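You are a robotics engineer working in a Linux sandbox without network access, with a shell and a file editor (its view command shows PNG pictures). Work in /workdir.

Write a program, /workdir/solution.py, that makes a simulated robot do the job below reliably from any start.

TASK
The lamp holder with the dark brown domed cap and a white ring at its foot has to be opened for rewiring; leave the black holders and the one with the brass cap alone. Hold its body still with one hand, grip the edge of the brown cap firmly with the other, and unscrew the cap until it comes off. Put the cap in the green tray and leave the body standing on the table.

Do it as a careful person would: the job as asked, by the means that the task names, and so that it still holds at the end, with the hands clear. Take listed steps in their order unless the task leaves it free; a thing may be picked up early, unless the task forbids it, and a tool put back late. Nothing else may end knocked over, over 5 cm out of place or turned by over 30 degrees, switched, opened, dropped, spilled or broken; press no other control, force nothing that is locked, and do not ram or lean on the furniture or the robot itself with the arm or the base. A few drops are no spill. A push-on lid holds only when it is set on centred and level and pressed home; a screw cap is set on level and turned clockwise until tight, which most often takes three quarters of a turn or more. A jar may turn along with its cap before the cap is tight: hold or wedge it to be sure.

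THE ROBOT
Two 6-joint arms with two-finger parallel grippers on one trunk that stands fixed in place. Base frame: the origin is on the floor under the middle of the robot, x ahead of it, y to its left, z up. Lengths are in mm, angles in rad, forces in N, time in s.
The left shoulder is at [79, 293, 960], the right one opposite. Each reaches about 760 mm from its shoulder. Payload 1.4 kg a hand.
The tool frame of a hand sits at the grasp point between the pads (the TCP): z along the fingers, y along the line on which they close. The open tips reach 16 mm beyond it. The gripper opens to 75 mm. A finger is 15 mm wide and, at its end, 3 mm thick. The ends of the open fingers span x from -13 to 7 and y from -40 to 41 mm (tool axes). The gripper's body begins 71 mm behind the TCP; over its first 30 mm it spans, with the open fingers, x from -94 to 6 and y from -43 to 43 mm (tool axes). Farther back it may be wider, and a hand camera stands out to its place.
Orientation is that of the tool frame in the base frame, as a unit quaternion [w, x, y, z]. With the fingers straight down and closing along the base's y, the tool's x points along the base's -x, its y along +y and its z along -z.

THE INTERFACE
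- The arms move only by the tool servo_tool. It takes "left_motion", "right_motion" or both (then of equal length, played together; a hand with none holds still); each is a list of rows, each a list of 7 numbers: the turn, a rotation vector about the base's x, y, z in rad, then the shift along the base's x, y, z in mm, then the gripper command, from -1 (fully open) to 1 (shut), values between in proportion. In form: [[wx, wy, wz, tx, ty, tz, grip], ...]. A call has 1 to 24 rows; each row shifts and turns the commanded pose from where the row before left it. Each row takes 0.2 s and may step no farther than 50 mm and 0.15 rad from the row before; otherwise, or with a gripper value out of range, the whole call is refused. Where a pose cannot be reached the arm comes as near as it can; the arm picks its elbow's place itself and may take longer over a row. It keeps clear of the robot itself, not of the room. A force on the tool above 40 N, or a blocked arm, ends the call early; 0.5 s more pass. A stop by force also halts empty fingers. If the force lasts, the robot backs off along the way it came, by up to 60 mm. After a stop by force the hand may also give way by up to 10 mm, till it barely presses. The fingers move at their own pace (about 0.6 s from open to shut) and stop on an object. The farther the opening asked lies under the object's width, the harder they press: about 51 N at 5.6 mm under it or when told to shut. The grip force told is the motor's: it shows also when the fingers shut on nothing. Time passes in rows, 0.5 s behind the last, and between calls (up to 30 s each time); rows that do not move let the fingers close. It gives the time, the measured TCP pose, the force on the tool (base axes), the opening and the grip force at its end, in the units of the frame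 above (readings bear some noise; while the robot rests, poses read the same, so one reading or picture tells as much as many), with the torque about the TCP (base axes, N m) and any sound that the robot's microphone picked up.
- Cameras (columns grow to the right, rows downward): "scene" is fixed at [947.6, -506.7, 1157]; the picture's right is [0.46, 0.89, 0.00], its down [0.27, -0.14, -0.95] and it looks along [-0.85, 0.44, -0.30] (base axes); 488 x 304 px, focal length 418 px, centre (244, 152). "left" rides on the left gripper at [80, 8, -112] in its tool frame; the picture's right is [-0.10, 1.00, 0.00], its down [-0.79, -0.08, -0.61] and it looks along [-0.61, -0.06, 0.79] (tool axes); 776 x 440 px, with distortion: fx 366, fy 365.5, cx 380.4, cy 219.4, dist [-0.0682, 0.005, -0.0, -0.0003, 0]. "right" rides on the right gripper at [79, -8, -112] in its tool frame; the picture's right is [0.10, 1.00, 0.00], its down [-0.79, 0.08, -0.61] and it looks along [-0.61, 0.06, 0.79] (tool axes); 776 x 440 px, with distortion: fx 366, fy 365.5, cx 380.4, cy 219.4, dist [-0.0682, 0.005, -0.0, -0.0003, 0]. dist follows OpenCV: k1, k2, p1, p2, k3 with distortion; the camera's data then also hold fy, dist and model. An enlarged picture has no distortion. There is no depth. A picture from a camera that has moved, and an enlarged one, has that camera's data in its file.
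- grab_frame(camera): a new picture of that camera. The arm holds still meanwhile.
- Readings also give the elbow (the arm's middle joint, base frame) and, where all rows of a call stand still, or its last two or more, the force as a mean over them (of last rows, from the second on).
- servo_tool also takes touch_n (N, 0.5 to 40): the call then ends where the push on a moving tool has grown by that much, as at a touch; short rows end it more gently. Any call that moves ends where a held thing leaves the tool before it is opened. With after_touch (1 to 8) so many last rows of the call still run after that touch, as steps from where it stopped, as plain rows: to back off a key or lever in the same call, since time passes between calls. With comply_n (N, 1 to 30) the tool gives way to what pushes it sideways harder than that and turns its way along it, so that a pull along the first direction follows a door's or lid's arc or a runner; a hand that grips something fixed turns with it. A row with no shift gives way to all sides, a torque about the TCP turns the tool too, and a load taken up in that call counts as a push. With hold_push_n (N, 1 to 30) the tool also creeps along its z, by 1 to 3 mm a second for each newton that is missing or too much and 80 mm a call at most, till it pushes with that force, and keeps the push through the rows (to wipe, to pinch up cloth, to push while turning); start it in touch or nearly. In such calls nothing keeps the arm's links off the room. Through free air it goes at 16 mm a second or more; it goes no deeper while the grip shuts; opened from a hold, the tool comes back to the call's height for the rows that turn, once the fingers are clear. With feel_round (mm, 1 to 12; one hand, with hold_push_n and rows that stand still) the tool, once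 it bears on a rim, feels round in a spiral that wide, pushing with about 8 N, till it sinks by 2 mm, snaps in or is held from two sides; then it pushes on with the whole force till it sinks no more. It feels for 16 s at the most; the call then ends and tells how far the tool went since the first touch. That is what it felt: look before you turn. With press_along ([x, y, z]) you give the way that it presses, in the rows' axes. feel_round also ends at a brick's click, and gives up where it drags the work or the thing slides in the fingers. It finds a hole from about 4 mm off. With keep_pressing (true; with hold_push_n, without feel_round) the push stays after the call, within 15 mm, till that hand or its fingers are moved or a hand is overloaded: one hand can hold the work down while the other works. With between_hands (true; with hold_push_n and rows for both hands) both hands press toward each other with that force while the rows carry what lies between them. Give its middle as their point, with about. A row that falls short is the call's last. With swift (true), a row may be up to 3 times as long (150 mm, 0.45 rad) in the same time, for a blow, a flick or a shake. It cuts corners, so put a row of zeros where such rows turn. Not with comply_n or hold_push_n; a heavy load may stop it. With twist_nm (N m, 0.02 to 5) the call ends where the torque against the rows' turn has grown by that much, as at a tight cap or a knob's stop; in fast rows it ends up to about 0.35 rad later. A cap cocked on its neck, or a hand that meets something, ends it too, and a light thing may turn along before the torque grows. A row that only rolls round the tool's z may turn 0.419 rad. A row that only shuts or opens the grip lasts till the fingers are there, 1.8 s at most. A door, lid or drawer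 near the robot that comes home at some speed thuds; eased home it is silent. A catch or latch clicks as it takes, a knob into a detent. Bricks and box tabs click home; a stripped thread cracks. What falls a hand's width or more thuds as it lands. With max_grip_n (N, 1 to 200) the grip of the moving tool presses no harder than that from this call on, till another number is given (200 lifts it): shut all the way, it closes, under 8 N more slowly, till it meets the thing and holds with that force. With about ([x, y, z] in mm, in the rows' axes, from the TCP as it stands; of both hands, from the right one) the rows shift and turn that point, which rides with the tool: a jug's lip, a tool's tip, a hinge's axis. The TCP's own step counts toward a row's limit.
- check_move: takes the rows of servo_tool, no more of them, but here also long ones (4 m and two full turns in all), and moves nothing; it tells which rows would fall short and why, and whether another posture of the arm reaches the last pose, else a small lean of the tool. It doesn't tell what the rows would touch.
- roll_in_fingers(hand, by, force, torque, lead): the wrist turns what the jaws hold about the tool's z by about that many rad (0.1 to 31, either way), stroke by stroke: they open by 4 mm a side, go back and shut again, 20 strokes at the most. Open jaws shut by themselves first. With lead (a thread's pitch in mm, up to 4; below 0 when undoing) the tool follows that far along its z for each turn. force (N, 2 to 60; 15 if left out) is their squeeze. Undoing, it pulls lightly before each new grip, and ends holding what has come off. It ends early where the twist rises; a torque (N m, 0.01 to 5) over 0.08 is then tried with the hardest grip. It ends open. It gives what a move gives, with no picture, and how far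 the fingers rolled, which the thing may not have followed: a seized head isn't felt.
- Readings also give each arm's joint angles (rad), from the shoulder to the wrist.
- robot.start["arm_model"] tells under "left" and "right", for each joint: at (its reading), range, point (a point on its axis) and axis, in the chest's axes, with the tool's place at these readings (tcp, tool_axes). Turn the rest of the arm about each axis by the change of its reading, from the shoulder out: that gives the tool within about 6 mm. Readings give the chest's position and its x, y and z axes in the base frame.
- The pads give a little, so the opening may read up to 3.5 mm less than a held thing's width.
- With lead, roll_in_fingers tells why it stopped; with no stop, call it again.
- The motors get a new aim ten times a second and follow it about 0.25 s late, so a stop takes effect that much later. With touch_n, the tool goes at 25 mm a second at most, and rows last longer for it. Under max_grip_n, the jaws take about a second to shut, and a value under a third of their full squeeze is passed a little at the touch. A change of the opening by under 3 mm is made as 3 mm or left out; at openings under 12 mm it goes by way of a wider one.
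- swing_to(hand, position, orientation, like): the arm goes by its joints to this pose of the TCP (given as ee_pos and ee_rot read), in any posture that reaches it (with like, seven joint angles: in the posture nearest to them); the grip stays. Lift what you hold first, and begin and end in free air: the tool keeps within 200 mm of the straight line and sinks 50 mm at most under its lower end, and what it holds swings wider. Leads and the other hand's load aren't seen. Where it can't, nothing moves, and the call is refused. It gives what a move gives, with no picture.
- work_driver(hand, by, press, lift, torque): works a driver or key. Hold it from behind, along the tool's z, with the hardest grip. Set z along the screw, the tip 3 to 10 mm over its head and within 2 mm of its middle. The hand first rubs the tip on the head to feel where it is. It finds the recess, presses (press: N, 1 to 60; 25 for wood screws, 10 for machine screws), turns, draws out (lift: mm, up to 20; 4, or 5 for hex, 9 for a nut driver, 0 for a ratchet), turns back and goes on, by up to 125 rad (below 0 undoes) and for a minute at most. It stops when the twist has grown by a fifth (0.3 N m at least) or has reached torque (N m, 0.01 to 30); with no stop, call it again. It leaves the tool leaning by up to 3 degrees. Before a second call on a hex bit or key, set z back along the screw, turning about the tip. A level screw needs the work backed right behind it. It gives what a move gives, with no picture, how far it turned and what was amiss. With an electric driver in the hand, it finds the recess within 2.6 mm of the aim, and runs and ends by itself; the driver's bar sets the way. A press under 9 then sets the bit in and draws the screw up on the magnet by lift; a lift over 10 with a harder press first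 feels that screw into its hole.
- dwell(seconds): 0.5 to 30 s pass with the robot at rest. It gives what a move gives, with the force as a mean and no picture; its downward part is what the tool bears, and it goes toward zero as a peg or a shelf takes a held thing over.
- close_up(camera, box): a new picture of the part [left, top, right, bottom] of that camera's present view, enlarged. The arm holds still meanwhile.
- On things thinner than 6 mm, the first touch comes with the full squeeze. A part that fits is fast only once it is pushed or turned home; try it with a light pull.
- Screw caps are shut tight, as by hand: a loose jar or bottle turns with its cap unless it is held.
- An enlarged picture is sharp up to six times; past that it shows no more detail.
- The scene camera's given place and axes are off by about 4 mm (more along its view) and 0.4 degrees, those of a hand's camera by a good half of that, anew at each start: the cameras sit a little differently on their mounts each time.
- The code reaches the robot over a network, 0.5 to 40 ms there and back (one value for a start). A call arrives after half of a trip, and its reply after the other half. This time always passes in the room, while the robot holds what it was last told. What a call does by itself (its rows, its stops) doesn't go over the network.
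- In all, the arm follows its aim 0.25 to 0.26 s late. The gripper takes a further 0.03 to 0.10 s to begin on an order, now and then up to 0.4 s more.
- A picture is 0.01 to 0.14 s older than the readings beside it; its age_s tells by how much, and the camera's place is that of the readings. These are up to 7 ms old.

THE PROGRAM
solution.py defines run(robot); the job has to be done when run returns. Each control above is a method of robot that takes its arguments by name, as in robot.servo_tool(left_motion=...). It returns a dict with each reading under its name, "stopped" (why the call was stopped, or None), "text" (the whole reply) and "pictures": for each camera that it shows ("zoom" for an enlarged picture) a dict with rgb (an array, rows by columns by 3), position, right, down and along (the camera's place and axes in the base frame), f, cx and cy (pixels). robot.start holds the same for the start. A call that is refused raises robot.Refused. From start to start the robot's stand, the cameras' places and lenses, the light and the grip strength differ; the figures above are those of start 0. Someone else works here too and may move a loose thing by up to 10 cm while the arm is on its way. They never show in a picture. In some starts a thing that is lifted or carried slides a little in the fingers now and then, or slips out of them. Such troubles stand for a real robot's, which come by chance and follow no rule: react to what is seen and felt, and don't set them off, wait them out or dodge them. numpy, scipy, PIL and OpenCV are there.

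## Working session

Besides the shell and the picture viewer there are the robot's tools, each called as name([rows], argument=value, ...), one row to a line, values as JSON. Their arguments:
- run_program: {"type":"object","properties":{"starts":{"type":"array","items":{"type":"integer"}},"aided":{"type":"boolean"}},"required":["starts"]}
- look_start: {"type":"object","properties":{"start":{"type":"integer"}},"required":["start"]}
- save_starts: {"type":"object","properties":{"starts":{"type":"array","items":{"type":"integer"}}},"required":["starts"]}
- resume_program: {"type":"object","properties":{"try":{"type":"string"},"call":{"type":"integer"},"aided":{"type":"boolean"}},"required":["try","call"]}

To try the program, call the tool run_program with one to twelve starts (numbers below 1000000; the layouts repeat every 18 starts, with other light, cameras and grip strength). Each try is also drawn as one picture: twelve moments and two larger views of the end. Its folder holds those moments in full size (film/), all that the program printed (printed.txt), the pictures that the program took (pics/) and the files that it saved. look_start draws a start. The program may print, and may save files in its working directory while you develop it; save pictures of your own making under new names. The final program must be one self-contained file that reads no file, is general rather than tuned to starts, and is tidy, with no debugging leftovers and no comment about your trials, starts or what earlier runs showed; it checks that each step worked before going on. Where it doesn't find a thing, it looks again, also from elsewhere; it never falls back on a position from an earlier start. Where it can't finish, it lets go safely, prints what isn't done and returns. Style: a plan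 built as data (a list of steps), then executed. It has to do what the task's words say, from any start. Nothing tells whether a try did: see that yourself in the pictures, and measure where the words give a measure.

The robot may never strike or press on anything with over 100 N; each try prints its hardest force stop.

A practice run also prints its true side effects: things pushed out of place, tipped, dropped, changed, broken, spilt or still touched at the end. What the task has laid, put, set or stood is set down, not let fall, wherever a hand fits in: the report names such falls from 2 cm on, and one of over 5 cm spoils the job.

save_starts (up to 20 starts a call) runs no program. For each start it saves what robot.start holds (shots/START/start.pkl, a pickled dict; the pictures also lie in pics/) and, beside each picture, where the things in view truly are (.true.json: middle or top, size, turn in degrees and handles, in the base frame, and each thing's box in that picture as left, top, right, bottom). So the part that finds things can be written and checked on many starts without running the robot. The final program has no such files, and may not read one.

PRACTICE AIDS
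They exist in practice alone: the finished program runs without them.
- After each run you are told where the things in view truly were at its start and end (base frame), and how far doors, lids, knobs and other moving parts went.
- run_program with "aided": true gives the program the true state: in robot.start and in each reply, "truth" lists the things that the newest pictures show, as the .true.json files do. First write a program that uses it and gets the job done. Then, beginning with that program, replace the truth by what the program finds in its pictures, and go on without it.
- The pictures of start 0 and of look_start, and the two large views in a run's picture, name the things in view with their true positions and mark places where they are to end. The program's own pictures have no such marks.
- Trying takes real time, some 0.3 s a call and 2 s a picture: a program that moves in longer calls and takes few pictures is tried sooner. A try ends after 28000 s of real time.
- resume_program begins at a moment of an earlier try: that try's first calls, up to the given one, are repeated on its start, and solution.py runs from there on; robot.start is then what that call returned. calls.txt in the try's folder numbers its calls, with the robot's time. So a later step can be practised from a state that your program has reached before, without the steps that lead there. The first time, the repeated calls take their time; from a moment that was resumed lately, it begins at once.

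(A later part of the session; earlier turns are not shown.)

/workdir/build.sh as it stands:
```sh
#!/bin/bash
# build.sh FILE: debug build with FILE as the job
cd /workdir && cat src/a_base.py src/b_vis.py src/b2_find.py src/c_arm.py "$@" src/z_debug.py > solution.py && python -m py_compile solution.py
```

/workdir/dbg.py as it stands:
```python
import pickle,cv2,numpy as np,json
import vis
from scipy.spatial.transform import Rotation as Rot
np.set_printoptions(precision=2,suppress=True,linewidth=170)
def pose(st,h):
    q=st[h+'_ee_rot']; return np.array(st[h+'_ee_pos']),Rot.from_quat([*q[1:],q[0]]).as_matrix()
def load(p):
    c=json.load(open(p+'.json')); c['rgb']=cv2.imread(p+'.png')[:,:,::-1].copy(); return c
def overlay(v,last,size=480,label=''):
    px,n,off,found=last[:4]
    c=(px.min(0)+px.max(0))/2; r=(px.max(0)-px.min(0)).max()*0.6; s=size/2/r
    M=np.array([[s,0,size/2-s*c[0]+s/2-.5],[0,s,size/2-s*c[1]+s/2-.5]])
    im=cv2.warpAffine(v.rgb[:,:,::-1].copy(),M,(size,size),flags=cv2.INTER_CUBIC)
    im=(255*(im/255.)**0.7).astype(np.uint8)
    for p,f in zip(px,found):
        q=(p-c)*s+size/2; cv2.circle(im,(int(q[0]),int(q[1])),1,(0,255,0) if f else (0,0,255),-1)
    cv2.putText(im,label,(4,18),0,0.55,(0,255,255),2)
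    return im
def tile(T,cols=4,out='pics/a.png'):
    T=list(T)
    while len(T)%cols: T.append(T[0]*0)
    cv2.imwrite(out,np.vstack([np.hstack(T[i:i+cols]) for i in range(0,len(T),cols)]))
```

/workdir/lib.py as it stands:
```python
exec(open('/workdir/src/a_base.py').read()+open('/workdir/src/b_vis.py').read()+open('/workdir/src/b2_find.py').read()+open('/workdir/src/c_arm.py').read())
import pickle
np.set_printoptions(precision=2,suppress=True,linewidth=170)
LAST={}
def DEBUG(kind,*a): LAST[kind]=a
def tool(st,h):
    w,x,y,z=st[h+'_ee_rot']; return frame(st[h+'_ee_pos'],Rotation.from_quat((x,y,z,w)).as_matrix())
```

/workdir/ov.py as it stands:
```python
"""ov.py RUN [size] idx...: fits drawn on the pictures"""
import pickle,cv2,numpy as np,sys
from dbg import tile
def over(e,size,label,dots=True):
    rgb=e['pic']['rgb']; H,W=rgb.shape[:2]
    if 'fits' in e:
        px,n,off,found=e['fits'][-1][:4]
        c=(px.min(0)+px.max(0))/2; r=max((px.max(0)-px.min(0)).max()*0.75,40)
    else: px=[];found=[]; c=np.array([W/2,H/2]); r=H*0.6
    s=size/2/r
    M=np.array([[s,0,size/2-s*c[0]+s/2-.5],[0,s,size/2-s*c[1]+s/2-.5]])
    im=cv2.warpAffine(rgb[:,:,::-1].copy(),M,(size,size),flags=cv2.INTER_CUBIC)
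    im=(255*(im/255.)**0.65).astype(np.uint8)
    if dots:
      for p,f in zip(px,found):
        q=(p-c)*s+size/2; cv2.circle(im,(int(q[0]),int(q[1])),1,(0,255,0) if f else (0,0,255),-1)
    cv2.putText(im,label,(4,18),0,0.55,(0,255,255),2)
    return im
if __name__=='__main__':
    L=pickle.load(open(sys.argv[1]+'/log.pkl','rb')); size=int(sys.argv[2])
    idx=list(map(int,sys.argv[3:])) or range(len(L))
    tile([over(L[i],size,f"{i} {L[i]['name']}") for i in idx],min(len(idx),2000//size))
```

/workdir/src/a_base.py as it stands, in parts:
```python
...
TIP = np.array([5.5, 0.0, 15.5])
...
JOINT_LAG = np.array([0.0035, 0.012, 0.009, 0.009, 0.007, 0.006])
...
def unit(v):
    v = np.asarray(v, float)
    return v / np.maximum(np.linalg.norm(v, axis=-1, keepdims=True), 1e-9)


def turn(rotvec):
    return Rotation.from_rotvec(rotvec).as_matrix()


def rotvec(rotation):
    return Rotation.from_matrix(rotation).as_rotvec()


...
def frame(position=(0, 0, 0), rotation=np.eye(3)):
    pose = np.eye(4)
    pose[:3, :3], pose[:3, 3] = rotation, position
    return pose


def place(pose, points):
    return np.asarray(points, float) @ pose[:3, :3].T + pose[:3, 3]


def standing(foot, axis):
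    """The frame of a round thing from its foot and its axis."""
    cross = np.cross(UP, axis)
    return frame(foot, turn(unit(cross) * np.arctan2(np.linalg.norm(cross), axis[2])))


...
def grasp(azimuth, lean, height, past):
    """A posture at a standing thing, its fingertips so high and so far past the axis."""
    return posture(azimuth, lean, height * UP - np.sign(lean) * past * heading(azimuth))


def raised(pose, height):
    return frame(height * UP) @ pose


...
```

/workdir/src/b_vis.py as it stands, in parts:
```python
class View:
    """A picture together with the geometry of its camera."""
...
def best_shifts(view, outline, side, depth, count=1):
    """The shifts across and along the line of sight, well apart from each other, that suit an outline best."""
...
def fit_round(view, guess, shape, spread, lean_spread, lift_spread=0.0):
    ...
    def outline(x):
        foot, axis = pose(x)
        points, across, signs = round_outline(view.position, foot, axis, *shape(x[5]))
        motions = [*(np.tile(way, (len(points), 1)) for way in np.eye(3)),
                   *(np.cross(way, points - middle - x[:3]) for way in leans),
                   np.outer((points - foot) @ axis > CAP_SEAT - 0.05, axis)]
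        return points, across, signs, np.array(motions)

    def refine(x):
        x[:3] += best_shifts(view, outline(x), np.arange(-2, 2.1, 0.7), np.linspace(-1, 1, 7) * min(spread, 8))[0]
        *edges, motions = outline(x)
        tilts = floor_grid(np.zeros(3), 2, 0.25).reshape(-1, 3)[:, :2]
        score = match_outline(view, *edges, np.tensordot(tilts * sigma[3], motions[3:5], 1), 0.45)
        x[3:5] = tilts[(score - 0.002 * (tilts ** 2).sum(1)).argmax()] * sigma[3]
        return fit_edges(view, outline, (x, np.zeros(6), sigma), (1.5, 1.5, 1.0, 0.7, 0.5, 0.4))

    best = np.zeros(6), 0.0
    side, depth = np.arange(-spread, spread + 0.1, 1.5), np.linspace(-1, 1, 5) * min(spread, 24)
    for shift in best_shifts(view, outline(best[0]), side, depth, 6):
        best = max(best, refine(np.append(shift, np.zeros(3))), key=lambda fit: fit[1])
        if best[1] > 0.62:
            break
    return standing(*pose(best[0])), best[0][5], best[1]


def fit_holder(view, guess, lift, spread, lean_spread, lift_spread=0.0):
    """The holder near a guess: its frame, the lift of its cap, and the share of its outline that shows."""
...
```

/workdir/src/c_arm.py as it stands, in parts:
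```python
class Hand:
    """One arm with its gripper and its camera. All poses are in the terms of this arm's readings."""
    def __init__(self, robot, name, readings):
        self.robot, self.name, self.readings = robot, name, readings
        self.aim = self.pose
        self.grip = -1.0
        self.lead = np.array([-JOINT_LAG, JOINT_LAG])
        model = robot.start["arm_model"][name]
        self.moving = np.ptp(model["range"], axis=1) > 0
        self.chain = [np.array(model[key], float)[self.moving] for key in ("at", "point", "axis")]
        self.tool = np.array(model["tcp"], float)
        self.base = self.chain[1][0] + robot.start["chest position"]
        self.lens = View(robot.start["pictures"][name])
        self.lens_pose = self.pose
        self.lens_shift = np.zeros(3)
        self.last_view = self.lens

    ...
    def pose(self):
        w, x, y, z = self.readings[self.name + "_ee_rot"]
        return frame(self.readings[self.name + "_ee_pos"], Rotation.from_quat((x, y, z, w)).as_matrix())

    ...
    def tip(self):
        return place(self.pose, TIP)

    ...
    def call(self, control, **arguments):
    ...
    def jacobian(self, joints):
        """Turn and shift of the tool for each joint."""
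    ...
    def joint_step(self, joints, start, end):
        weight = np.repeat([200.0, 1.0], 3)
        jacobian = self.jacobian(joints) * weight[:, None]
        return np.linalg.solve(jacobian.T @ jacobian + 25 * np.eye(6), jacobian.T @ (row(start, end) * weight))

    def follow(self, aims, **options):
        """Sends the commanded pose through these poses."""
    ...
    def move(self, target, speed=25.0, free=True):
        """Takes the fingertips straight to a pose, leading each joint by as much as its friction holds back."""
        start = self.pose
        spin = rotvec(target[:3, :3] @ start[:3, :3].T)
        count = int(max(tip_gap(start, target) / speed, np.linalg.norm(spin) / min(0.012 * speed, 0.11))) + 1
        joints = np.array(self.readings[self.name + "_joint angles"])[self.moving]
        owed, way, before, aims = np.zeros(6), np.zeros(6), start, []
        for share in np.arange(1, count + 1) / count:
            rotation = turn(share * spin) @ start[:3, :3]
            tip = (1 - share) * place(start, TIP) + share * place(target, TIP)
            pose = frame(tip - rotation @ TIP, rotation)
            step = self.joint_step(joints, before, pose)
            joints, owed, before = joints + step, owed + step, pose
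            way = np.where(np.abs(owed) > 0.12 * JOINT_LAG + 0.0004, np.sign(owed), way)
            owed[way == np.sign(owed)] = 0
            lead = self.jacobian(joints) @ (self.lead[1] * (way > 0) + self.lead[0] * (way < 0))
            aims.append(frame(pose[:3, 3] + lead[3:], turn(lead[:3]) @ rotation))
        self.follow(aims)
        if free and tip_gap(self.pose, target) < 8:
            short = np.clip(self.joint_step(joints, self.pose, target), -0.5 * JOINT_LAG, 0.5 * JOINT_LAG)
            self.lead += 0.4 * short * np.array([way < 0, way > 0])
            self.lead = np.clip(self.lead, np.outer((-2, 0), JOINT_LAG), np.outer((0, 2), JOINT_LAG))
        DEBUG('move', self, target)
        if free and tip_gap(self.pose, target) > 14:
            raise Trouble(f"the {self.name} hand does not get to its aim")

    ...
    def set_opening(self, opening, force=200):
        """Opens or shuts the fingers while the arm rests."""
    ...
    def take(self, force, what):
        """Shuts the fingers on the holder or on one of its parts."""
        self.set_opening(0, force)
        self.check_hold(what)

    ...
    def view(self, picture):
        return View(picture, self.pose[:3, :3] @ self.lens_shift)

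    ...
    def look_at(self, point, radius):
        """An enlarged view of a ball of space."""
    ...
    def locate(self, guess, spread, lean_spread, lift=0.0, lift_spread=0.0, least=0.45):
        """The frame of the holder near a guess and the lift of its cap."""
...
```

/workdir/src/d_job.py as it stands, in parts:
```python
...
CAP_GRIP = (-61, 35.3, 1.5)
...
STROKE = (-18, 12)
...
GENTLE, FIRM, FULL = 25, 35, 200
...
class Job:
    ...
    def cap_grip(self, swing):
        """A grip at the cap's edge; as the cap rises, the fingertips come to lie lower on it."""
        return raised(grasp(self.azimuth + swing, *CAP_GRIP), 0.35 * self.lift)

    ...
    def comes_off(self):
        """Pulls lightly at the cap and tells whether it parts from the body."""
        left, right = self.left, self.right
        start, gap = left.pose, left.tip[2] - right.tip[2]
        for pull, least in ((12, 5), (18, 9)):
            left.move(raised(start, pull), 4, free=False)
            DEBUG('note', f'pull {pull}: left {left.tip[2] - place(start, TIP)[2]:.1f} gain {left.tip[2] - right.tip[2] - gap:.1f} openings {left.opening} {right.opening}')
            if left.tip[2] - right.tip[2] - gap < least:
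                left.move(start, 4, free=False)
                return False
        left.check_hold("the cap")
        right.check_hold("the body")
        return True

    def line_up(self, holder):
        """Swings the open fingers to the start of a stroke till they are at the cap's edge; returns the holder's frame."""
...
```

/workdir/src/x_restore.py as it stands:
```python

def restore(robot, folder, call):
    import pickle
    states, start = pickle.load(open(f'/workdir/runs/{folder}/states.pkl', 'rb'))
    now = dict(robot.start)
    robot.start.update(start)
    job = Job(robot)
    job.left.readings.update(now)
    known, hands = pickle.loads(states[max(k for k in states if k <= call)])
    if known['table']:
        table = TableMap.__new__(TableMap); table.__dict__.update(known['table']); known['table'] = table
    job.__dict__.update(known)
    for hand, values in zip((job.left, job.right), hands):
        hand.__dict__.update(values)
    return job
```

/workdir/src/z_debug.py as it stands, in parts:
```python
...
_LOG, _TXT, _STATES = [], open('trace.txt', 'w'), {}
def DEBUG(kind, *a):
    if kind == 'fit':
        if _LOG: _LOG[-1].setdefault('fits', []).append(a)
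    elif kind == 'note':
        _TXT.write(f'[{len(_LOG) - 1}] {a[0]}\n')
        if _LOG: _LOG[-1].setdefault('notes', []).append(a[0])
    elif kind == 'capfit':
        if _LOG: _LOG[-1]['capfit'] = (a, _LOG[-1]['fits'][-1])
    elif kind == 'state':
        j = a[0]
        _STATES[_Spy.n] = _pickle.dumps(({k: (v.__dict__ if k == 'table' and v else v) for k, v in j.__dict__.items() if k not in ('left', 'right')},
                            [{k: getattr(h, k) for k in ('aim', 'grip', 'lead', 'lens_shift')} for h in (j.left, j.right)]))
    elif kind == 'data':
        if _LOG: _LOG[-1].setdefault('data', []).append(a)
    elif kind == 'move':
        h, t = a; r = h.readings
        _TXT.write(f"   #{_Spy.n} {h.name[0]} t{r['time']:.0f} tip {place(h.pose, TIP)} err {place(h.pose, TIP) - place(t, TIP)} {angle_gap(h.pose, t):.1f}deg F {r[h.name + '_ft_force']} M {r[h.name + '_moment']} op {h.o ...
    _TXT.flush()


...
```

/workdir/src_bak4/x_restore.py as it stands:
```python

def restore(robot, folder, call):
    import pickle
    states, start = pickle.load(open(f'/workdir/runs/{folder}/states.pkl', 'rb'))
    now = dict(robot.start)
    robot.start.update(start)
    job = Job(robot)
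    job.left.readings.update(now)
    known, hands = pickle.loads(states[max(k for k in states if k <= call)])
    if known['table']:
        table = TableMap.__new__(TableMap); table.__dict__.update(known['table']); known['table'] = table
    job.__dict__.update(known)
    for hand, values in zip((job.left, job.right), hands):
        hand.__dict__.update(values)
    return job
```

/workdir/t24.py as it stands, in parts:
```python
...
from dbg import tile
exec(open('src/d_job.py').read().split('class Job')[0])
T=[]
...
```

```bash
cd /workdir && python - <<'E'
p='src/d_job.py'; s=open(p).read()
s=s.replace("for pull, least in ((12, 5), (18, 9)):","for pull, least in ((15, 2.2), (24, 4), (33, 9)):")
s=s.replace("""            DEBUG('note', f'pull {pull}: left {left.tip[2] - place(start, TIP)[2]:.1f} gain {left.tip[2] - right.tip[2] - gap:.1f} openings {left.opening} {right.opening}')
            if left.tip[2] - right.tip[2] - gap < least:
""","""            gain = left.tip[2] - right.tip[2] - gap
            DEBUG('note', f'pull {pull}: left {left.tip[2] - place(start, TIP)[2]:.1f} gain {gain:.1f} openings {left.opening} {right.opening}')
            if gain > 11:
                break
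            if gain < least:
""")
open(p,'w').write(s)
E
cat > src/x_explore.py <<'E'

def run(robot):
    job = restore(robot, '019_start107', 238)
    L, R = job.left, job.right
    L.grip = R.grip = 1.0
    L.aim = L.pose; R.aim = R.pose
    job.lift = 3.0
    L.set_opening(48)
    at_last, _ = L.locate(frame((405, -201, 772)), 5, 4, 3.0)
    at_first = frame((406, -204.3, 770.4), at_last[:3, :3])
    for stroke in range(6):
        at_first = job.line_up(at_first)
        L.take(FULL, "the cap")
        L.move(at_last @ job.cap_grip(STROKE[1]), 8, free=False)
        if job.comes_off():
            break
        L.set_opening(48)
        at_last, job.lift = L.locate(at_last, 3, 2, job.lift, 0.7)
E
./build.sh src/d_job.py src/x_restore.py src/x_explore.py
```

```text
(no output)
```

resume_program(try="019_start107", call=238)

```text
start 107: the program crashed; ended at 227 s after 5 calls; force stops 0; side effects: brown holder was pushed out of place; brown holder is still touched; picture: runs/021_start107/film.png
truly, at the start (base frame, mm): brown lamp holder middle [520.0, -90.0, 780.0], turned 180.0 degrees; sorting tray middle [420.0, 90.0, 774.0], turned 180.0 degrees; sorting tray middle [578.0, 60.0, 774.0], turned 179.0 degrees; brown lamp holder cap middle [520.0, -90.0, 805.0], turned 180.0 degrees; screwdriver middle [545.0, 399.0, 768.0], turned 0.0 degrees; kitchen scale tare button middle [552.0, -345.0, 779.0], slid to -0.0 (shut 0.0, open 2.0)
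truly, at the end (base frame, mm): brown lamp holder middle [401.0, -192.0, 781.0], turned 173.0 degrees; brown lamp holder cap middle [401.0, -192.0, 808.0], turned 25.0 degrees; kitchen scale tare button middle [552.0, -345.0, 779.0], slid to -0.0 (shut 0.0, open 2.0); kitchen scale middle [638.0, -290.0, 769.0], turned -90.0 degrees; sorting tray middle [420.0, 90.0, 774.0], turned 180.0 degrees; sorting tray middle [578.0, 60.0, 774.0], turned 179.0 degrees
truly, parts that move: kitchen scale tare button slides from 0 (shut) to 2 (open) mm: -0 at the start, -0 to -0 on the way, -0 at the end
Traceback (most recent call last):
  File "solution.py", line 1236, in run
    _run(_Spy(robot))
    ~~~~^^^^^^^^^^^^^
  File "solution.py", line 1178, in run
    at_first = job.line_up(at_first)
  File "solution.py", line 995, in line_up
    hand.move(holder @ self.cap_grip(np.mean(STROKE)), 10)
    ~~~~~~~~~^^^^^^^^^^^^^^^^^^^^^^^^^^^^^^^^^^^^^^^^^^^^^
  File "solution.py", line 641, in move
    raise Trouble(f"the {self.name} hand does not get to its aim")
<run_path>.Trouble: the left hand does not get to its aim
```

```bash
cd /workdir && cat runs/021_start107/trace.txt | cut -c1-210; sed -n 235,246p runs/021_start107/calls.txt
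```

```text
[0] left sees foot [ 402.9 -200.6  772.5] moved [-2.1  0.4  0.5] axis [-1.4  2. ] lift 3.0 share 0.50
   #3 l t226 tip [ 403.7 -204.8  799.4] err [-1.1 -0.3 -7.3] 0.4deg F [-7.2, 4.7, 0.9] M [0.0, -0.04, 0.04] op 48.3
[1] left sees foot [ 405.1 -205.1  770.1] moved [-0.9 -0.8 -0.3] axis [-4.8  3. ] lift 3.58 share 0.81
[1] stroke miss [ 2.  -0.1 -7.1] tip in holder [ 1.1 -1.2 29.3]
   #5 l t227 tip [ 399.1 -203.1  791.3] err [ -3.    1.5 -15.3] 1.0deg F [5.2, -4.6, -4.4] M [-0.04, -0.01, -0.08] op 48.3
235 219.7 s servo_tool
236 221.0 s servo_tool
237 222.3 s servo_tool
238 223.2 s servo_tool
239 224.3 s servo_tool
240 224.3 s close_up
241 226.2 s servo_tool
242 226.2 s close_up
243 227.3 s servo_tool
```

```bash
cd /workdir && cat > t32.py <<'E'
from lib import *
import lib
exec(open('src/d_job.py').read())
L=pickle.load(open('runs/021_start107/log.pkl','rb'))
S,start=pickle.load(open('runs/019_start107/states.pkl','rb'))
class Rb:
    start=start; Refused=KeyError
    def servo_tool(s,**k):
        R=np.array(k['left_motion']); print('rows',len(R),'sum',R[:,:6].sum(0)); raise SystemExit
for e,tz,sw in ((L[1],770.1,-3),):
    h=Hand(Rb(),'left',dict(e['st'])); h.lead=pickle.loads(S[75])[1][0]['lead']
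    print(h.tip,e['st']['left_joint angles'])
    tg=frame((405.1,-205.1,tz),standing(np.zeros(3),unit([np.radians(-4.8),np.radians(3),1]))[:3,:3])@raised(grasp(-85+sw,*CAP_GRIP),1.25)
    print('target',place(tg,TIP))
    def fol(aims,**k):
        for a in aims: print('aim tip',place(a,TIP))
        raise SystemExit
    h.follow=fol
    h.move(tg,10)
E
python t32.py; python - <<'E'
import pickle
L=pickle.load(open('/workdir/runs/021_start107/log.pkl','rb'))
print(L[1]['st']['text'][:1500])
E
```

```text
[ 403.73 -204.78  799.43] [0.784, 1.028, 0.0, 1.269, 0.037, 0.735, -0.656]
target [ 402.1  -204.69  806.56]
aim tip [ 402.2  -206.32  804.49]
aim tip [ 401.62 -206.22  806.99]
aim tip [ 401.03 -206.12  809.48]
2.17 times; it has an f, cx and cy of its own
```

```bash
cd /workdir && cat > src/x_explore.py <<'E'

def run(robot):
    job = restore(robot, '019_start107', 238)
    L, R = job.left, job.right
    L.grip = R.grip = 1.0
    def go(rows, tag, **k):
        L.call('servo_tool', left_motion=rows, **k)
        DEBUG('note', f"{tag:18} tip {L.tip} F {L.readings['left_ft_force']} op {L.opening} q {L.readings['left_joint angles']}")
    DEBUG('note', f'tip {L.tip}')
    g = -0.28
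    go([[0, 0, 0, 0, 0, 0, g]] * 2, 'open', max_grip_n=200)
    go([[0, 0, 0, 0, 0, 0, g]] * 2, 'still')
    go([[0, 0, 0, 0, 10, 2, g]] * 4, 'back 40 up 8')
    for k in range(3):
        go([[0, 0, 0, 0, 0, 10, g]] * 3, 'up 30')
        go([[0, 0, 0, 0, 0, 0, g]] * 2, 'still')
        go([[0, 0, 0, 0, 0, -10, g]] * 3, 'down 30')
        go([[0, 0, 0, 0, 0, 0, g]] * 2, 'still')
    for k in range(3):
        go([[0, 0, -0.1, 0, 0, 0, g]] * 5, 'swing -')
        go([[0, 0, 0.1, 0, 0, 0, g]] * 5, 'swing +')
    for k in range(2):
        go([[0, 0, -0.1, 0, 0, 0, g]] * 5, 'swing -')
        L.look_at(L.tip, 40)
        go([[0, 0, 0.1, 0, 0, 0, g]] * 5, 'swing +')
        L.look_at(L.tip, 40)
E
./build.sh src/d_job.py src/x_restore.py src/x_explore.py
```

```text
(no output)
```

resume_program(try="019_start107", call=238)

```text
start 107: the program ran to its end; ended at 254 s after 29 calls; force stops 0; side effects: brown holder was pushed out of place; brown holder is still touched; picture: runs/022_start107/film.png
truly, at the start (base frame, mm): brown lamp holder middle [520.0, -90.0, 780.0], turned 180.0 degrees; sorting tray middle [420.0, 90.0, 774.0], turned 180.0 degrees; sorting tray middle [578.0, 60.0, 774.0], turned 179.0 degrees; brown lamp holder cap middle [520.0, -90.0, 805.0], turned 180.0 degrees; screwdriver middle [545.0, 399.0, 768.0], turned 0.0 degrees; kitchen scale tare button middle [552.0, -345.0, 779.0], slid to -0.0 (shut 0.0, open 2.0)
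truly, at the end (base frame, mm): brown lamp holder middle [401.0, -192.0, 781.0], turned 173.0 degrees; brown lamp holder cap middle [401.0, -192.0, 808.0], turned 27.0 degrees; kitchen scale tare button middle [552.0, -345.0, 779.0], slid to -0.0 (shut 0.0, open 2.0); sorting tray middle [420.0, 90.0, 774.0], turned 180.0 degrees; kitchen scale middle [638.0, -290.0, 769.0], turned -90.0 degrees; sorting tray middle [578.0, 60.0, 774.0], turned 179.0 degrees
truly, parts that move: kitchen scale tare button slides from 0 (shut) to 2 (open) mm: -0 at the start, -0 to -0 on the way, -0 at the end
```

```bash
cd /workdir && cat runs/022_start107/trace.txt | cut -c1-170
```

```text
[-1] tip [ 402.1 -205.5  810. ]
[-1] open               tip [ 402.7 -204.4  808.1] F [-1.2, 2.2, 1.1] op 47.6 q [0.902, 0.853, 0.0, 1.639, -0.401, 1.264, -0.239]
[-1] still              tip [ 402.7 -204.4  808. ] F [-2.2, 2.4, 2.3] op 47.6 q [0.902, 0.853, 0.0, 1.639, -0.401, 1.264, -0.239]
[-1] back 40 up 8       tip [ 399.9 -163.2  800.5] F [4.3, -4.8, -2.6] op 47.6 q [0.853, 0.775, 0.0, 1.817, -0.475, 1.229, -0.265]
[-1] up 30              tip [ 399.4 -161.5  827.8] F [1.1, -2.5, -2.8] op 47.6 q [0.852, 0.702, 0.0, 1.815, -0.398, 1.227, -0.265]
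[-1] still              tip [ 399.4 -161.5  827.7] F [0.5, -1.3, -1.9] op 47.6 q [0.852, 0.702, 0.0, 1.815, -0.398, 1.227, -0.267]
[-1] down 30            tip [ 402.2 -165.2  814. ] F [-1.5, 1.7, 4.2] op 47.6 q [0.852, 0.749, 0.0, 1.819, -0.471, 1.227, -0.265]
[-1] still              tip [ 402.2 -165.2  814.1] F [-1.0, -0.2, 1.2] op 47.6 q [0.852, 0.749, 0.0, 1.819, -0.471, 1.227, -0.265]
[-1] up 30              tip [ 399.1 -160.8  827. ] F [-0.1, 0.0, -4.0] op 47.6 q [0.85, 0.7, 0.0, 1.817, -0.398, 1.227, -0.267]
[-1] still              tip [ 399.1 -161.   827.1] F [-0.8, -0.4, -2.7] op 47.6 q [0.85, 0.702, 0.0, 1.815, -0.396, 1.227, -0.267]
[-1] down 30            tip [ 402.5 -164.8  813. ] F [-0.9, -0.3, 2.1] op 47.6 q [0.85, 0.75, 0.0, 1.817, -0.469, 1.227, -0.265]
[-1] still              tip [ 402.5 -164.6  813. ] F [-0.7, -1.0, 1.2] op 47.6 q [0.85, 0.75, 0.0, 1.817, -0.469, 1.227, -0.265]
[-1] up 30              tip [ 399.9 -161.6  827.9] F [1.0, -2.1, -4.1] op 47.6 q [0.85, 0.702, 0.0, 1.812, -0.396, 1.225, -0.267]
[-1] still              tip [ 400.1 -161.5  827.9] F [0.5, 0.5, -2.7] op 47.6 q [0.85, 0.702, 0.0, 1.812, -0.396, 1.225, -0.267]
[-1] down 30            tip [ 403.  -165.1  813.4] F [-1.3, -1.2, 2.7] op 47.6 q [0.85, 0.752, 0.0, 1.815, -0.469, 1.227, -0.267]
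[-1] still              tip [ 403.2 -165.2  813.8] F [-0.8, -0.5, 1.9] op 47.6 q [0.85, 0.752, 0.0, 1.815, -0.469, 1.227, -0.267]
[-1] swing -            tip [ 396.1 -165.6  812.4] F [-1.9, 1.1, 0.9] op 47.6 q [0.749, 0.864, 0.0, 1.525, -0.044, 0.744, -0.702]
[-1] swing +            tip [ 402.6 -161.6  800.3] F [5.7, -4.3, -2.9] op 47.6 q [0.843, 0.778, 0.0, 1.81, -0.466, 1.211, -0.272]
[-1] swing -            tip [ 396.4 -165.4  812. ] F [-5.6, 3.9, 1.2] op 47.6 q [0.749, 0.866, 0.0, 1.518, -0.031, 0.745, -0.707]
[-1] swing +            tip [ 401.7 -160.3  799.8] F [5.2, -4.5, -2.9] op 47.6 q [0.843, 0.775, 0.0, 1.817, -0.469, 1.216, -0.274]
[-1] swing -            tip [ 396.1 -165.2  812.6] F [-6.7, 4.6, 1.5] op 47.6 q [0.749, 0.862, 0.0, 1.525, -0.038, 0.742, -0.707]
[-1] swing +            tip [ 401.5 -160.3  799.3] F [5.0, -4.4, -2.8] op 47.6 q [0.845, 0.777, 0.0, 1.813, -0.466, 1.215, -0.272]
[-1] swing -            tip [ 395.8 -165.1  812.1] F [-8.4, 6.2, 2.6] op 47.6 q [0.749, 0.864, 0.0, 1.524, -0.035, 0.742, -0.709]
[0] swing +            tip [ 402.5 -161.3  799.6] F [4.1, -3.6, -1.1] op 47.6 q [0.843, 0.778, 0.0, 1.808, -0.461, 1.215, -0.272]
[1] swing -            tip [ 395.9 -165.   811.6] F [-6.3, 4.8, -0.3] op 47.6 q [0.749, 0.862, 0.0, 1.529, -0.044, 0.747, -0.705]
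[2] swing +            tip [ 402.1 -161.2  799.1] F [4.1, -2.9, -2.1] op 47.6 q [0.845, 0.78, 0.0, 1.815, -0.475, 1.215, -0.274]
```

```bash
cd /workdir && cat > src/x_explore.py <<'E'

def run(robot):
    job = restore(robot, '019_start107', 238)
    L, R = job.left, job.right
    L.grip = R.grip = 1.0
    def go(rows, **k):
        L.call('servo_tool', left_motion=rows, **k)
        return np.concatenate([L.tip, np.degrees(rotvec(L.pose[:3, :3] @ R0.T)) * 10])
    R0 = L.pose[:3, :3]
    g = -0.28
    def centre(tag):
        go([[0, 0, 0, 0, 0, 0, g]] * 3, max_grip_n=200)
        go([[0, 0, 0, 0, 10, 4, g]] * 4)
        P = []
        for k in range(2):
            P.append(go([[0, 0, -0.1, 0, 0, 0, g]] * 5))
            P.append(go([[0, 0, 0.1, 0, 0, 0, g]] * 5))
        DEBUG('note', f'{tag}: {np.mean(P[0::2], 0)} {np.mean(P[1::2], 0)}')
        go([[0, 0, 0, 0, -10, -4, g]] * 4)
    centre('first')
    centre('again')
    for n in range(2):
        go([[0, 0, 0, 0, 0, 0, 1]] * 5, max_grip_n=35)
        for k in range(6):
            p = go([[0, 0, 0, 0, 0, 6, 1]] * 4)
            go([[0, 0, 0, 0, 0, -6, 1]] * 4)
        DEBUG('note', f'pulled to {p} op {L.opening}')
        centre('after pulls')
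    go([[0, 0, 0, 0, 10, 4, g]] * 4)
    a = np.array([0.00734, 0.00734, -0.0734, 1.234, 1.234, 1.234]) * 3
    for k in range(12):
        go(([[*(a / 3), g]] * 3 + [[*(-a / 9), g]] * 9) * 2)
    go([[0, 0, 0, 0, -10, -4, g]] * 4)
    centre('after many rows')
E
./build.sh src/d_job.py src/x_restore.py src/x_explore.py
```

```text
(no output)
```

resume_program(try="019_start107", call=238)

```text
start 107: the program ran to its end; ended at 374 s after 75 calls; force stops 0; side effects: brown holder was pushed out of place; brown holder is still touched; picture: runs/023_start107/film.png
truly, at the start (base frame, mm): brown lamp holder middle [520.0, -90.0, 780.0], turned 180.0 degrees; sorting tray middle [420.0, 90.0, 774.0], turned 180.0 degrees; sorting tray middle [578.0, 60.0, 774.0], turned 179.0 degrees; brown lamp holder cap middle [520.0, -90.0, 805.0], turned 180.0 degrees; screwdriver middle [545.0, 399.0, 768.0], turned 0.0 degrees; kitchen scale tare button middle [552.0, -345.0, 779.0], slid to -0.0 (shut 0.0, open 2.0)
truly, at the end (base frame, mm): brown lamp holder middle [400.0, -192.0, 781.0], turned 174.0 degrees; brown lamp holder cap middle [400.0, -191.0, 808.0], turned 26.0 degrees; kitchen scale tare button middle [552.0, -345.0, 779.0], slid to -0.0 (shut 0.0, open 2.0); kitchen scale middle [638.0, -290.0, 769.0], turned -90.0 degrees; sorting tray middle [420.0, 90.0, 774.0], turned 180.0 degrees; sorting tray middle [578.0, 60.0, 774.0], turned 179.0 degrees
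truly, parts that move: kitchen scale tare button slides from 0 (shut) to 2 (open) mm: -0 at the start, -0 to -0 on the way, -0 at the end
```

```bash
cd /workdir && cat runs/023_start107/trace.txt | cut -c1-170
```

```text
[-1] first: [ 395.5 -164.7  819.7    4.4   -2.3 -282.1] [ 402.3 -160.9  807.7   11.5    7.7    0.2]
[-1] again: [ 396.5 -165.   820.1    4.4   -4.2 -282.8] [ 402.4 -161.1  807.8   12.5    7.2   -0.8]
[-1] pulled to [ 400.9 -199.6  806.4   17.7    6.6    1.1] op 34.0
[-1] after pulls: [ 396.1 -164.5  820.     2.2   -3.2 -282.3] [ 402.  -161.3  807.9   12.     7.9    0.7]
[-1] pulled to [ 400.5 -200.8  808.6   10.7    6.7    1.2] op 34.0
[-1] after pulls: [ 396.1 -165.3  820.3    4.1   -4.  -282.5] [ 402.9 -161.   808.1   11.4    7.2    1. ]
[-1] after many rows: [ 396.  -165.1  820.1    2.7   -2.3 -288.9] [ 402.2 -161.   808.2    9.6    9.8   -9.3]
```

```bash
cd /workdir && python - <<'E'
p='src/c_arm.py'; s=open(p).read()
s=s.replace("self.lead = np.array([-JOINT_LAG, JOINT_LAG])","self.lead = JOINT_LAG.copy()")
a=s.index("        owed, way, before, aims"); b=s.index("        DEBUG('move', self, target)")
s=s[:a]+'''        owed, way, travel, before, aims = np.zeros(6), np.zeros(6), np.zeros(6), start, []
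        for share in np.arange(1, count + 1) / count:
            rotation = turn(share * spin) @ start[:3, :3]
            tip = (1 - share) * place(start, TIP) + share * place(target, TIP)
            pose = frame(tip - rotation @ TIP, rotation)
            step = self.joint_step(joints, before, pose)
            joints, owed, before = joints + step, owed + step, pose
            way = np.where(np.abs(owed) > 0.12 * JOINT_LAG + 0.0004, np.sign(owed), way)
            owed[way == np.sign(owed)] = 0
            travel = np.where(travel * way > 0, travel + step, step)
            aims.append(stepped(pose, self.jacobian(joints) @ (self.lead * way)))
        self.follow(aims)
        if free:
            short = np.clip(self.joint_step(joints, self.pose, target), -JOINT_LAG, JOINT_LAG) * (travel * way > JOINT_LAG)
            self.lead = np.clip(self.lead + 0.2 * short * way, 0.4 * JOINT_LAG, 2.5 * JOINT_LAG)
            self.aim = stepped(self.aim, -0.2 * self.jacobian(joints) @ short)
            DEBUG('learn', self, short, way)
'''+s[b:]
s=s.replace('''        """Takes the fingertips straight to a pose, leading each joint by as much as its friction holds back."""''','''        """Takes the fingertips straight to a pose, leading each joint by as much as its friction holds back.

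        What a free move falls short corrects both these leads and the record of the commanded pose.
        """''')
s+='''

def stepped(pose, step):
    """A pose after such a turn and shift."""
    return frame(pose[:3, 3] + step[3:], turn(step[:3]) @ pose[:3, :3])
'''
open(p,'w').write(s)
p='src/z_debug.py'; s=open(p).read()
s=s.replace("    elif kind == 'data':","""    elif kind == 'learn':
        h = a[0]; h.bias = getattr(h, 'bias', 0) + 0.2 * a[1] / JOINT_LAG
        _TXT.write(f"        ~{h.name[0]} short {a[1] / JOINT_LAG} way {a[2].astype(int)} lead {h.lead / JOINT_LAG} bias {h.bias}\\n")
    elif kind == 'data':""")
open(p,'w').write(s)
E
cat > src/x_explore.py <<'E'

def run(robot):
    job = restore(robot, '019_start107', 238)
    L, R = job.left, job.right
    L.lead = JOINT_LAG.copy(); R.lead = JOINT_LAG.copy()
    L.grip = R.grip = 1.0
    L.aim = raised(L.pose, -7); R.aim = R.pose
    job.lift = 3.0
    L.set_opening(48)
    at_last, _ = L.locate(frame((405, -201, 772)), 5, 4, 3.0)
    at_first = frame((406, -204.3, 770.4), at_last[:3, :3])
    for stroke in range(6):
        at_first = job.line_up(at_first)
        L.take(FULL, "the cap")
        L.move(at_last @ job.cap_grip(STROKE[1]), 8, free=False)
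        if job.comes_off():
            break
        L.set_opening(48)
        at_last, job.lift = L.locate(at_last, 3, 2, job.lift, 0.7)
E
./build.sh src/d_job.py src/x_restore.py src/x_explore.py
```

```text
(no output)
```

resume_program(try="019_start107", call=238)

```text
start 107: the program crashed; ended at 224 s after 2 calls; force stops 0; side effects: brown holder was pushed out of place; brown holder is still touched; picture: runs/024_start107/film.png
truly, at the start (base frame, mm): brown lamp holder middle [520.0, -90.0, 780.0], turned 180.0 degrees; sorting tray middle [420.0, 90.0, 774.0], turned 180.0 degrees; sorting tray middle [578.0, 60.0, 774.0], turned 179.0 degrees; brown lamp holder cap middle [520.0, -90.0, 805.0], turned 180.0 degrees; screwdriver middle [545.0, 399.0, 768.0], turned 0.0 degrees; kitchen scale tare button middle [552.0, -345.0, 779.0], slid to -0.0 (shut 0.0, open 2.0)
truly, at the end (base frame, mm): brown lamp holder middle [401.0, -192.0, 781.0], turned 173.0 degrees; brown lamp holder cap middle [401.0, -192.0, 808.0], turned 25.0 degrees; kitchen scale tare button middle [552.0, -345.0, 779.0], slid to -0.0 (shut 0.0, open 2.0); kitchen scale middle [638.0, -290.0, 769.0], turned -90.0 degrees; sorting tray middle [420.0, 90.0, 774.0], turned 180.0 degrees; sorting tray middle [578.0, 60.0, 774.0], turned 179.0 degrees
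truly, parts that move: kitchen scale tare button slides from 0 (shut) to 2 (open) mm: -0 at the start, -0 to -0 on the way, -0 at the end
Traceback (most recent call last):
  File "solution.py", line 1249, in run
    _run(_Spy(robot))
    ~~~~^^^^^^^^^^^^^
  File "solution.py", line 1185, in run
    at_last, _ = L.locate(frame((405, -201, 772)), 5, 4, 3.0)
                 ~~~~~~~~^^^^^^^^^^^^^^^^^^^^^^^^^^^^^^^^^^^^
  File "solution.py", line 719, in locate
    raise Trouble("the holder is not where it was seen")
<run_path>.Trouble: the holder is not where it was seen
```

```bash
cd /workdir && cat runs/024_start107/trace.txt | cut -c1-170; python - <<'E'
import pickle,sys
sys.path.insert(0,'/workdir')
from ov import over
from dbg import tile
A=pickle.load(open('runs/024_start107/log.pkl','rb')); B=pickle.load(open('runs/019_start107/log.pkl','rb'))
tile([over(A[0],500,'024'),over(B[61],500,'61'),over(B[63],500,'63'),over(B[65],500,'65')],4)
E
```

```text
[0] left sees foot [ 400.8 -197.5  773.3] moved [-4.2  3.5  1.3] axis [0.7 1.1] lift 3.0 share 0.44
```

View /workdir/pics/a.png

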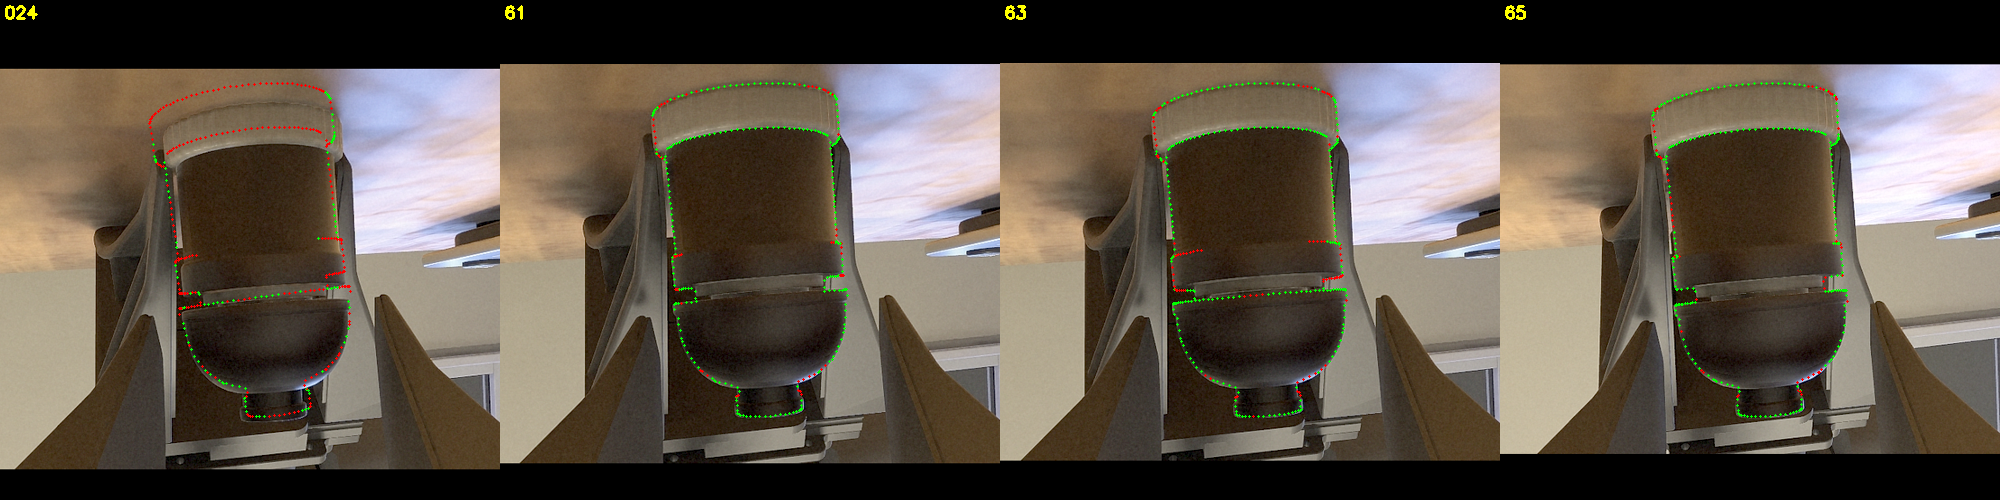

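```bash
cd /workdir && python - <<'E'
p='src/b_vis.py'; s=open(p).read()
a=s.index("    best = np.zeros(6), 0.0\n    side, depth"); b=s.index("    return standing(*pose(best[0]))")
s=s[:a]+'''    def starts():
        side, depth = np.arange(-spread, spread + 0.1, 1.5), np.linspace(-1, 1, 5) * min(spread, 24)
        roll = leans @ unit(middle - view.position) * np.radians(max(lean_spread, 3))
        for way, count in ((0, 6), (1, 2), (-1, 2)):
            x = np.array([0, 0, 0, *way * roll, 0])
            yield from (np.append(shift, x[3:]) for shift in best_shifts(view, outline(x), side, depth, count))

    best = np.zeros(6), 0.0
    for x in starts():
        best = max(best, refine(x), key=lambda fit: fit[1])
        if best[1] > 0.62:
            break
'''+s[b:]
s=s.replace("""        x[3:5] = tilts[(score""","""        x[3:5] += tilts[(score""")
open(p,'w').write(s)
E
cat > t33.py <<'E'
from lib import *
for r in ('024_start107','021_start107'):
    e=pickle.load(open(f'runs/{r}/log.pkl','rb'))[0]; pos,g,lift,sp,ls,lsp=e['data'][0]
    v=View(e['pic']); v.position=pos
    f,l,s=fit_holder(v,g,lift,sp,ls,lsp); print(f[:3,3],np.degrees(f[:2,2]),s)
E
python t33.py; cat t19.py | head -30; python t19.py 019_start17 019_start102 2>&1 | tail -8
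```

```text
[ 405.49 -203.08  772.03] [-4.07  1.26] 0.7603550295857988
[ 405.3  -200.15  771.64] [-3.74 -1.54] 0.6966666666666667
"""regression of fit_holder on logged locates"""
from lib import *
import lib,sys,glob,time
from multiprocessing import Pool
cv2.setNumThreads(1)
def one(run):
    L=pickle.load(open(run+'/log.pkl','rb')); out=[]
    for i,e in enumerate(L):
        d=[x for x in e.get('data',[]) if len(x)==6]
        if not d: continue
        pos,guess,lift,sp,ls,lf=d[0]
        n=[x for x in e['notes'] if 'sees foot' in x][0]
        old=float(n.split('share ')[1]); f=lambda k:np.array(n.split(k+' [')[1].split(']')[0].split(),float)
        v=View(e['pic'],pos-e['pic']['position']); t=time.process_time()
        F,l,sh=fit_holder(v,guess,lift,sp,ls,lf)
        out.append((run[5:],i,e['name'],sp,old,sh,F[:3,3]-f('foot'),np.degrees(F[:2,2]),f('axis'),time.process_time()-t))
    return out
if __name__=='__main__':
    R=sum(Pool(2).map(one,sys.argv[1:]),[])
    for r in R:
        if r[5]-r[4]<-0.08 or r[5]<0.55 or (r[2][0]=='r' and r[5]<0.7): print(r[0],r[1],r[2][:1],r[3],f'{r[4]:.2f}->{r[5]:.2f}',r[6],r[8],r[7],f'{r[9]:.1f}s')
    print(len(R),np.mean([r[4] for r in R]),np.mean([r[5] for r in R]),np.mean([r[9] for r in R]))
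    R=sum(Pool(2).map(one,sys.argv[1:]),[])
          ~~~~~~~~~~~^^^^^^^^^^^^^^^^^^
    return self._map_async(func, iterable, mapstar, chunksize).get()
           ~~~~~~~~~~~~~~~~~~~~~~~~~~~~~~~~~~~~~~~~~~~~~~~~~~~~~~~^^
    raise self._value
FileNotFoundError: [Errno 2] No such file or directory: '019_start102/log.pkl'
```

```bash
cd /workdir && OMP_NUM_THREADS=1 python t19.py runs/019_start17 runs/019_start102 2>&1 | tail -8; ./build.sh src/d_job.py src/x_restore.py src/x_explore.py
```

```text
122 0.7523770491803279 0.7525987809992378 0.07780029498360658
```

resume_program(try="019_start107", call=238)

```text
start 107: the program crashed; ended at 249 s after 29 calls; force stops 0; side effects: brown holder was pushed out of place; brown holder is still touched; picture: runs/025_start107/film.png
truly, at the start (base frame, mm): brown lamp holder middle [520.0, -90.0, 780.0], turned 180.0 degrees; sorting tray middle [420.0, 90.0, 774.0], turned 180.0 degrees; sorting tray middle [578.0, 60.0, 774.0], turned 179.0 degrees; brown lamp holder cap middle [520.0, -90.0, 805.0], turned 180.0 degrees; screwdriver middle [545.0, 399.0, 768.0], turned 0.0 degrees; kitchen scale tare button middle [552.0, -345.0, 779.0], slid to -0.0 (shut 0.0, open 2.0)
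truly, at the end (base frame, mm): brown lamp holder middle [399.0, -189.0, 781.0], turned 180.0 degrees; brown lamp holder cap middle [318.0, -112.0, 772.0], turned -84.0 degrees; kitchen scale tare button middle [552.0, -345.0, 779.0], slid to -0.0 (shut 0.0, open 2.0); kitchen scale middle [638.0, -290.0, 769.0], turned -90.0 degrees; sorting tray middle [420.0, 90.0, 774.0], turned 180.0 degrees; sorting tray middle [578.0, 60.0, 774.0], turned 179.0 degrees
truly, parts that move: kitchen scale tare button slides from 0 (shut) to 2 (open) mm: -0 at the start, -0 to -0 on the way, -0 at the end
Traceback (most recent call last):
  File "solution.py", line 1255, in run
    _run(_Spy(robot))
    ~~~~^^^^^^^^^^^^^
  File "solution.py", line 1195, in run
    L.take(FULL, "the cap")
    ~~~~~~^^^^^^^^^^^^^^^^^
  File "solution.py", line 683, in take
    self.check_hold(what)
    ~~~~~~~~~~~~~~~^^^^^^
  File "solution.py", line 687, in check_hold
    raise Trouble(f"the {self.name} hand does not hold {what}")
<run_path>.Trouble: the left hand does not hold the cap
```

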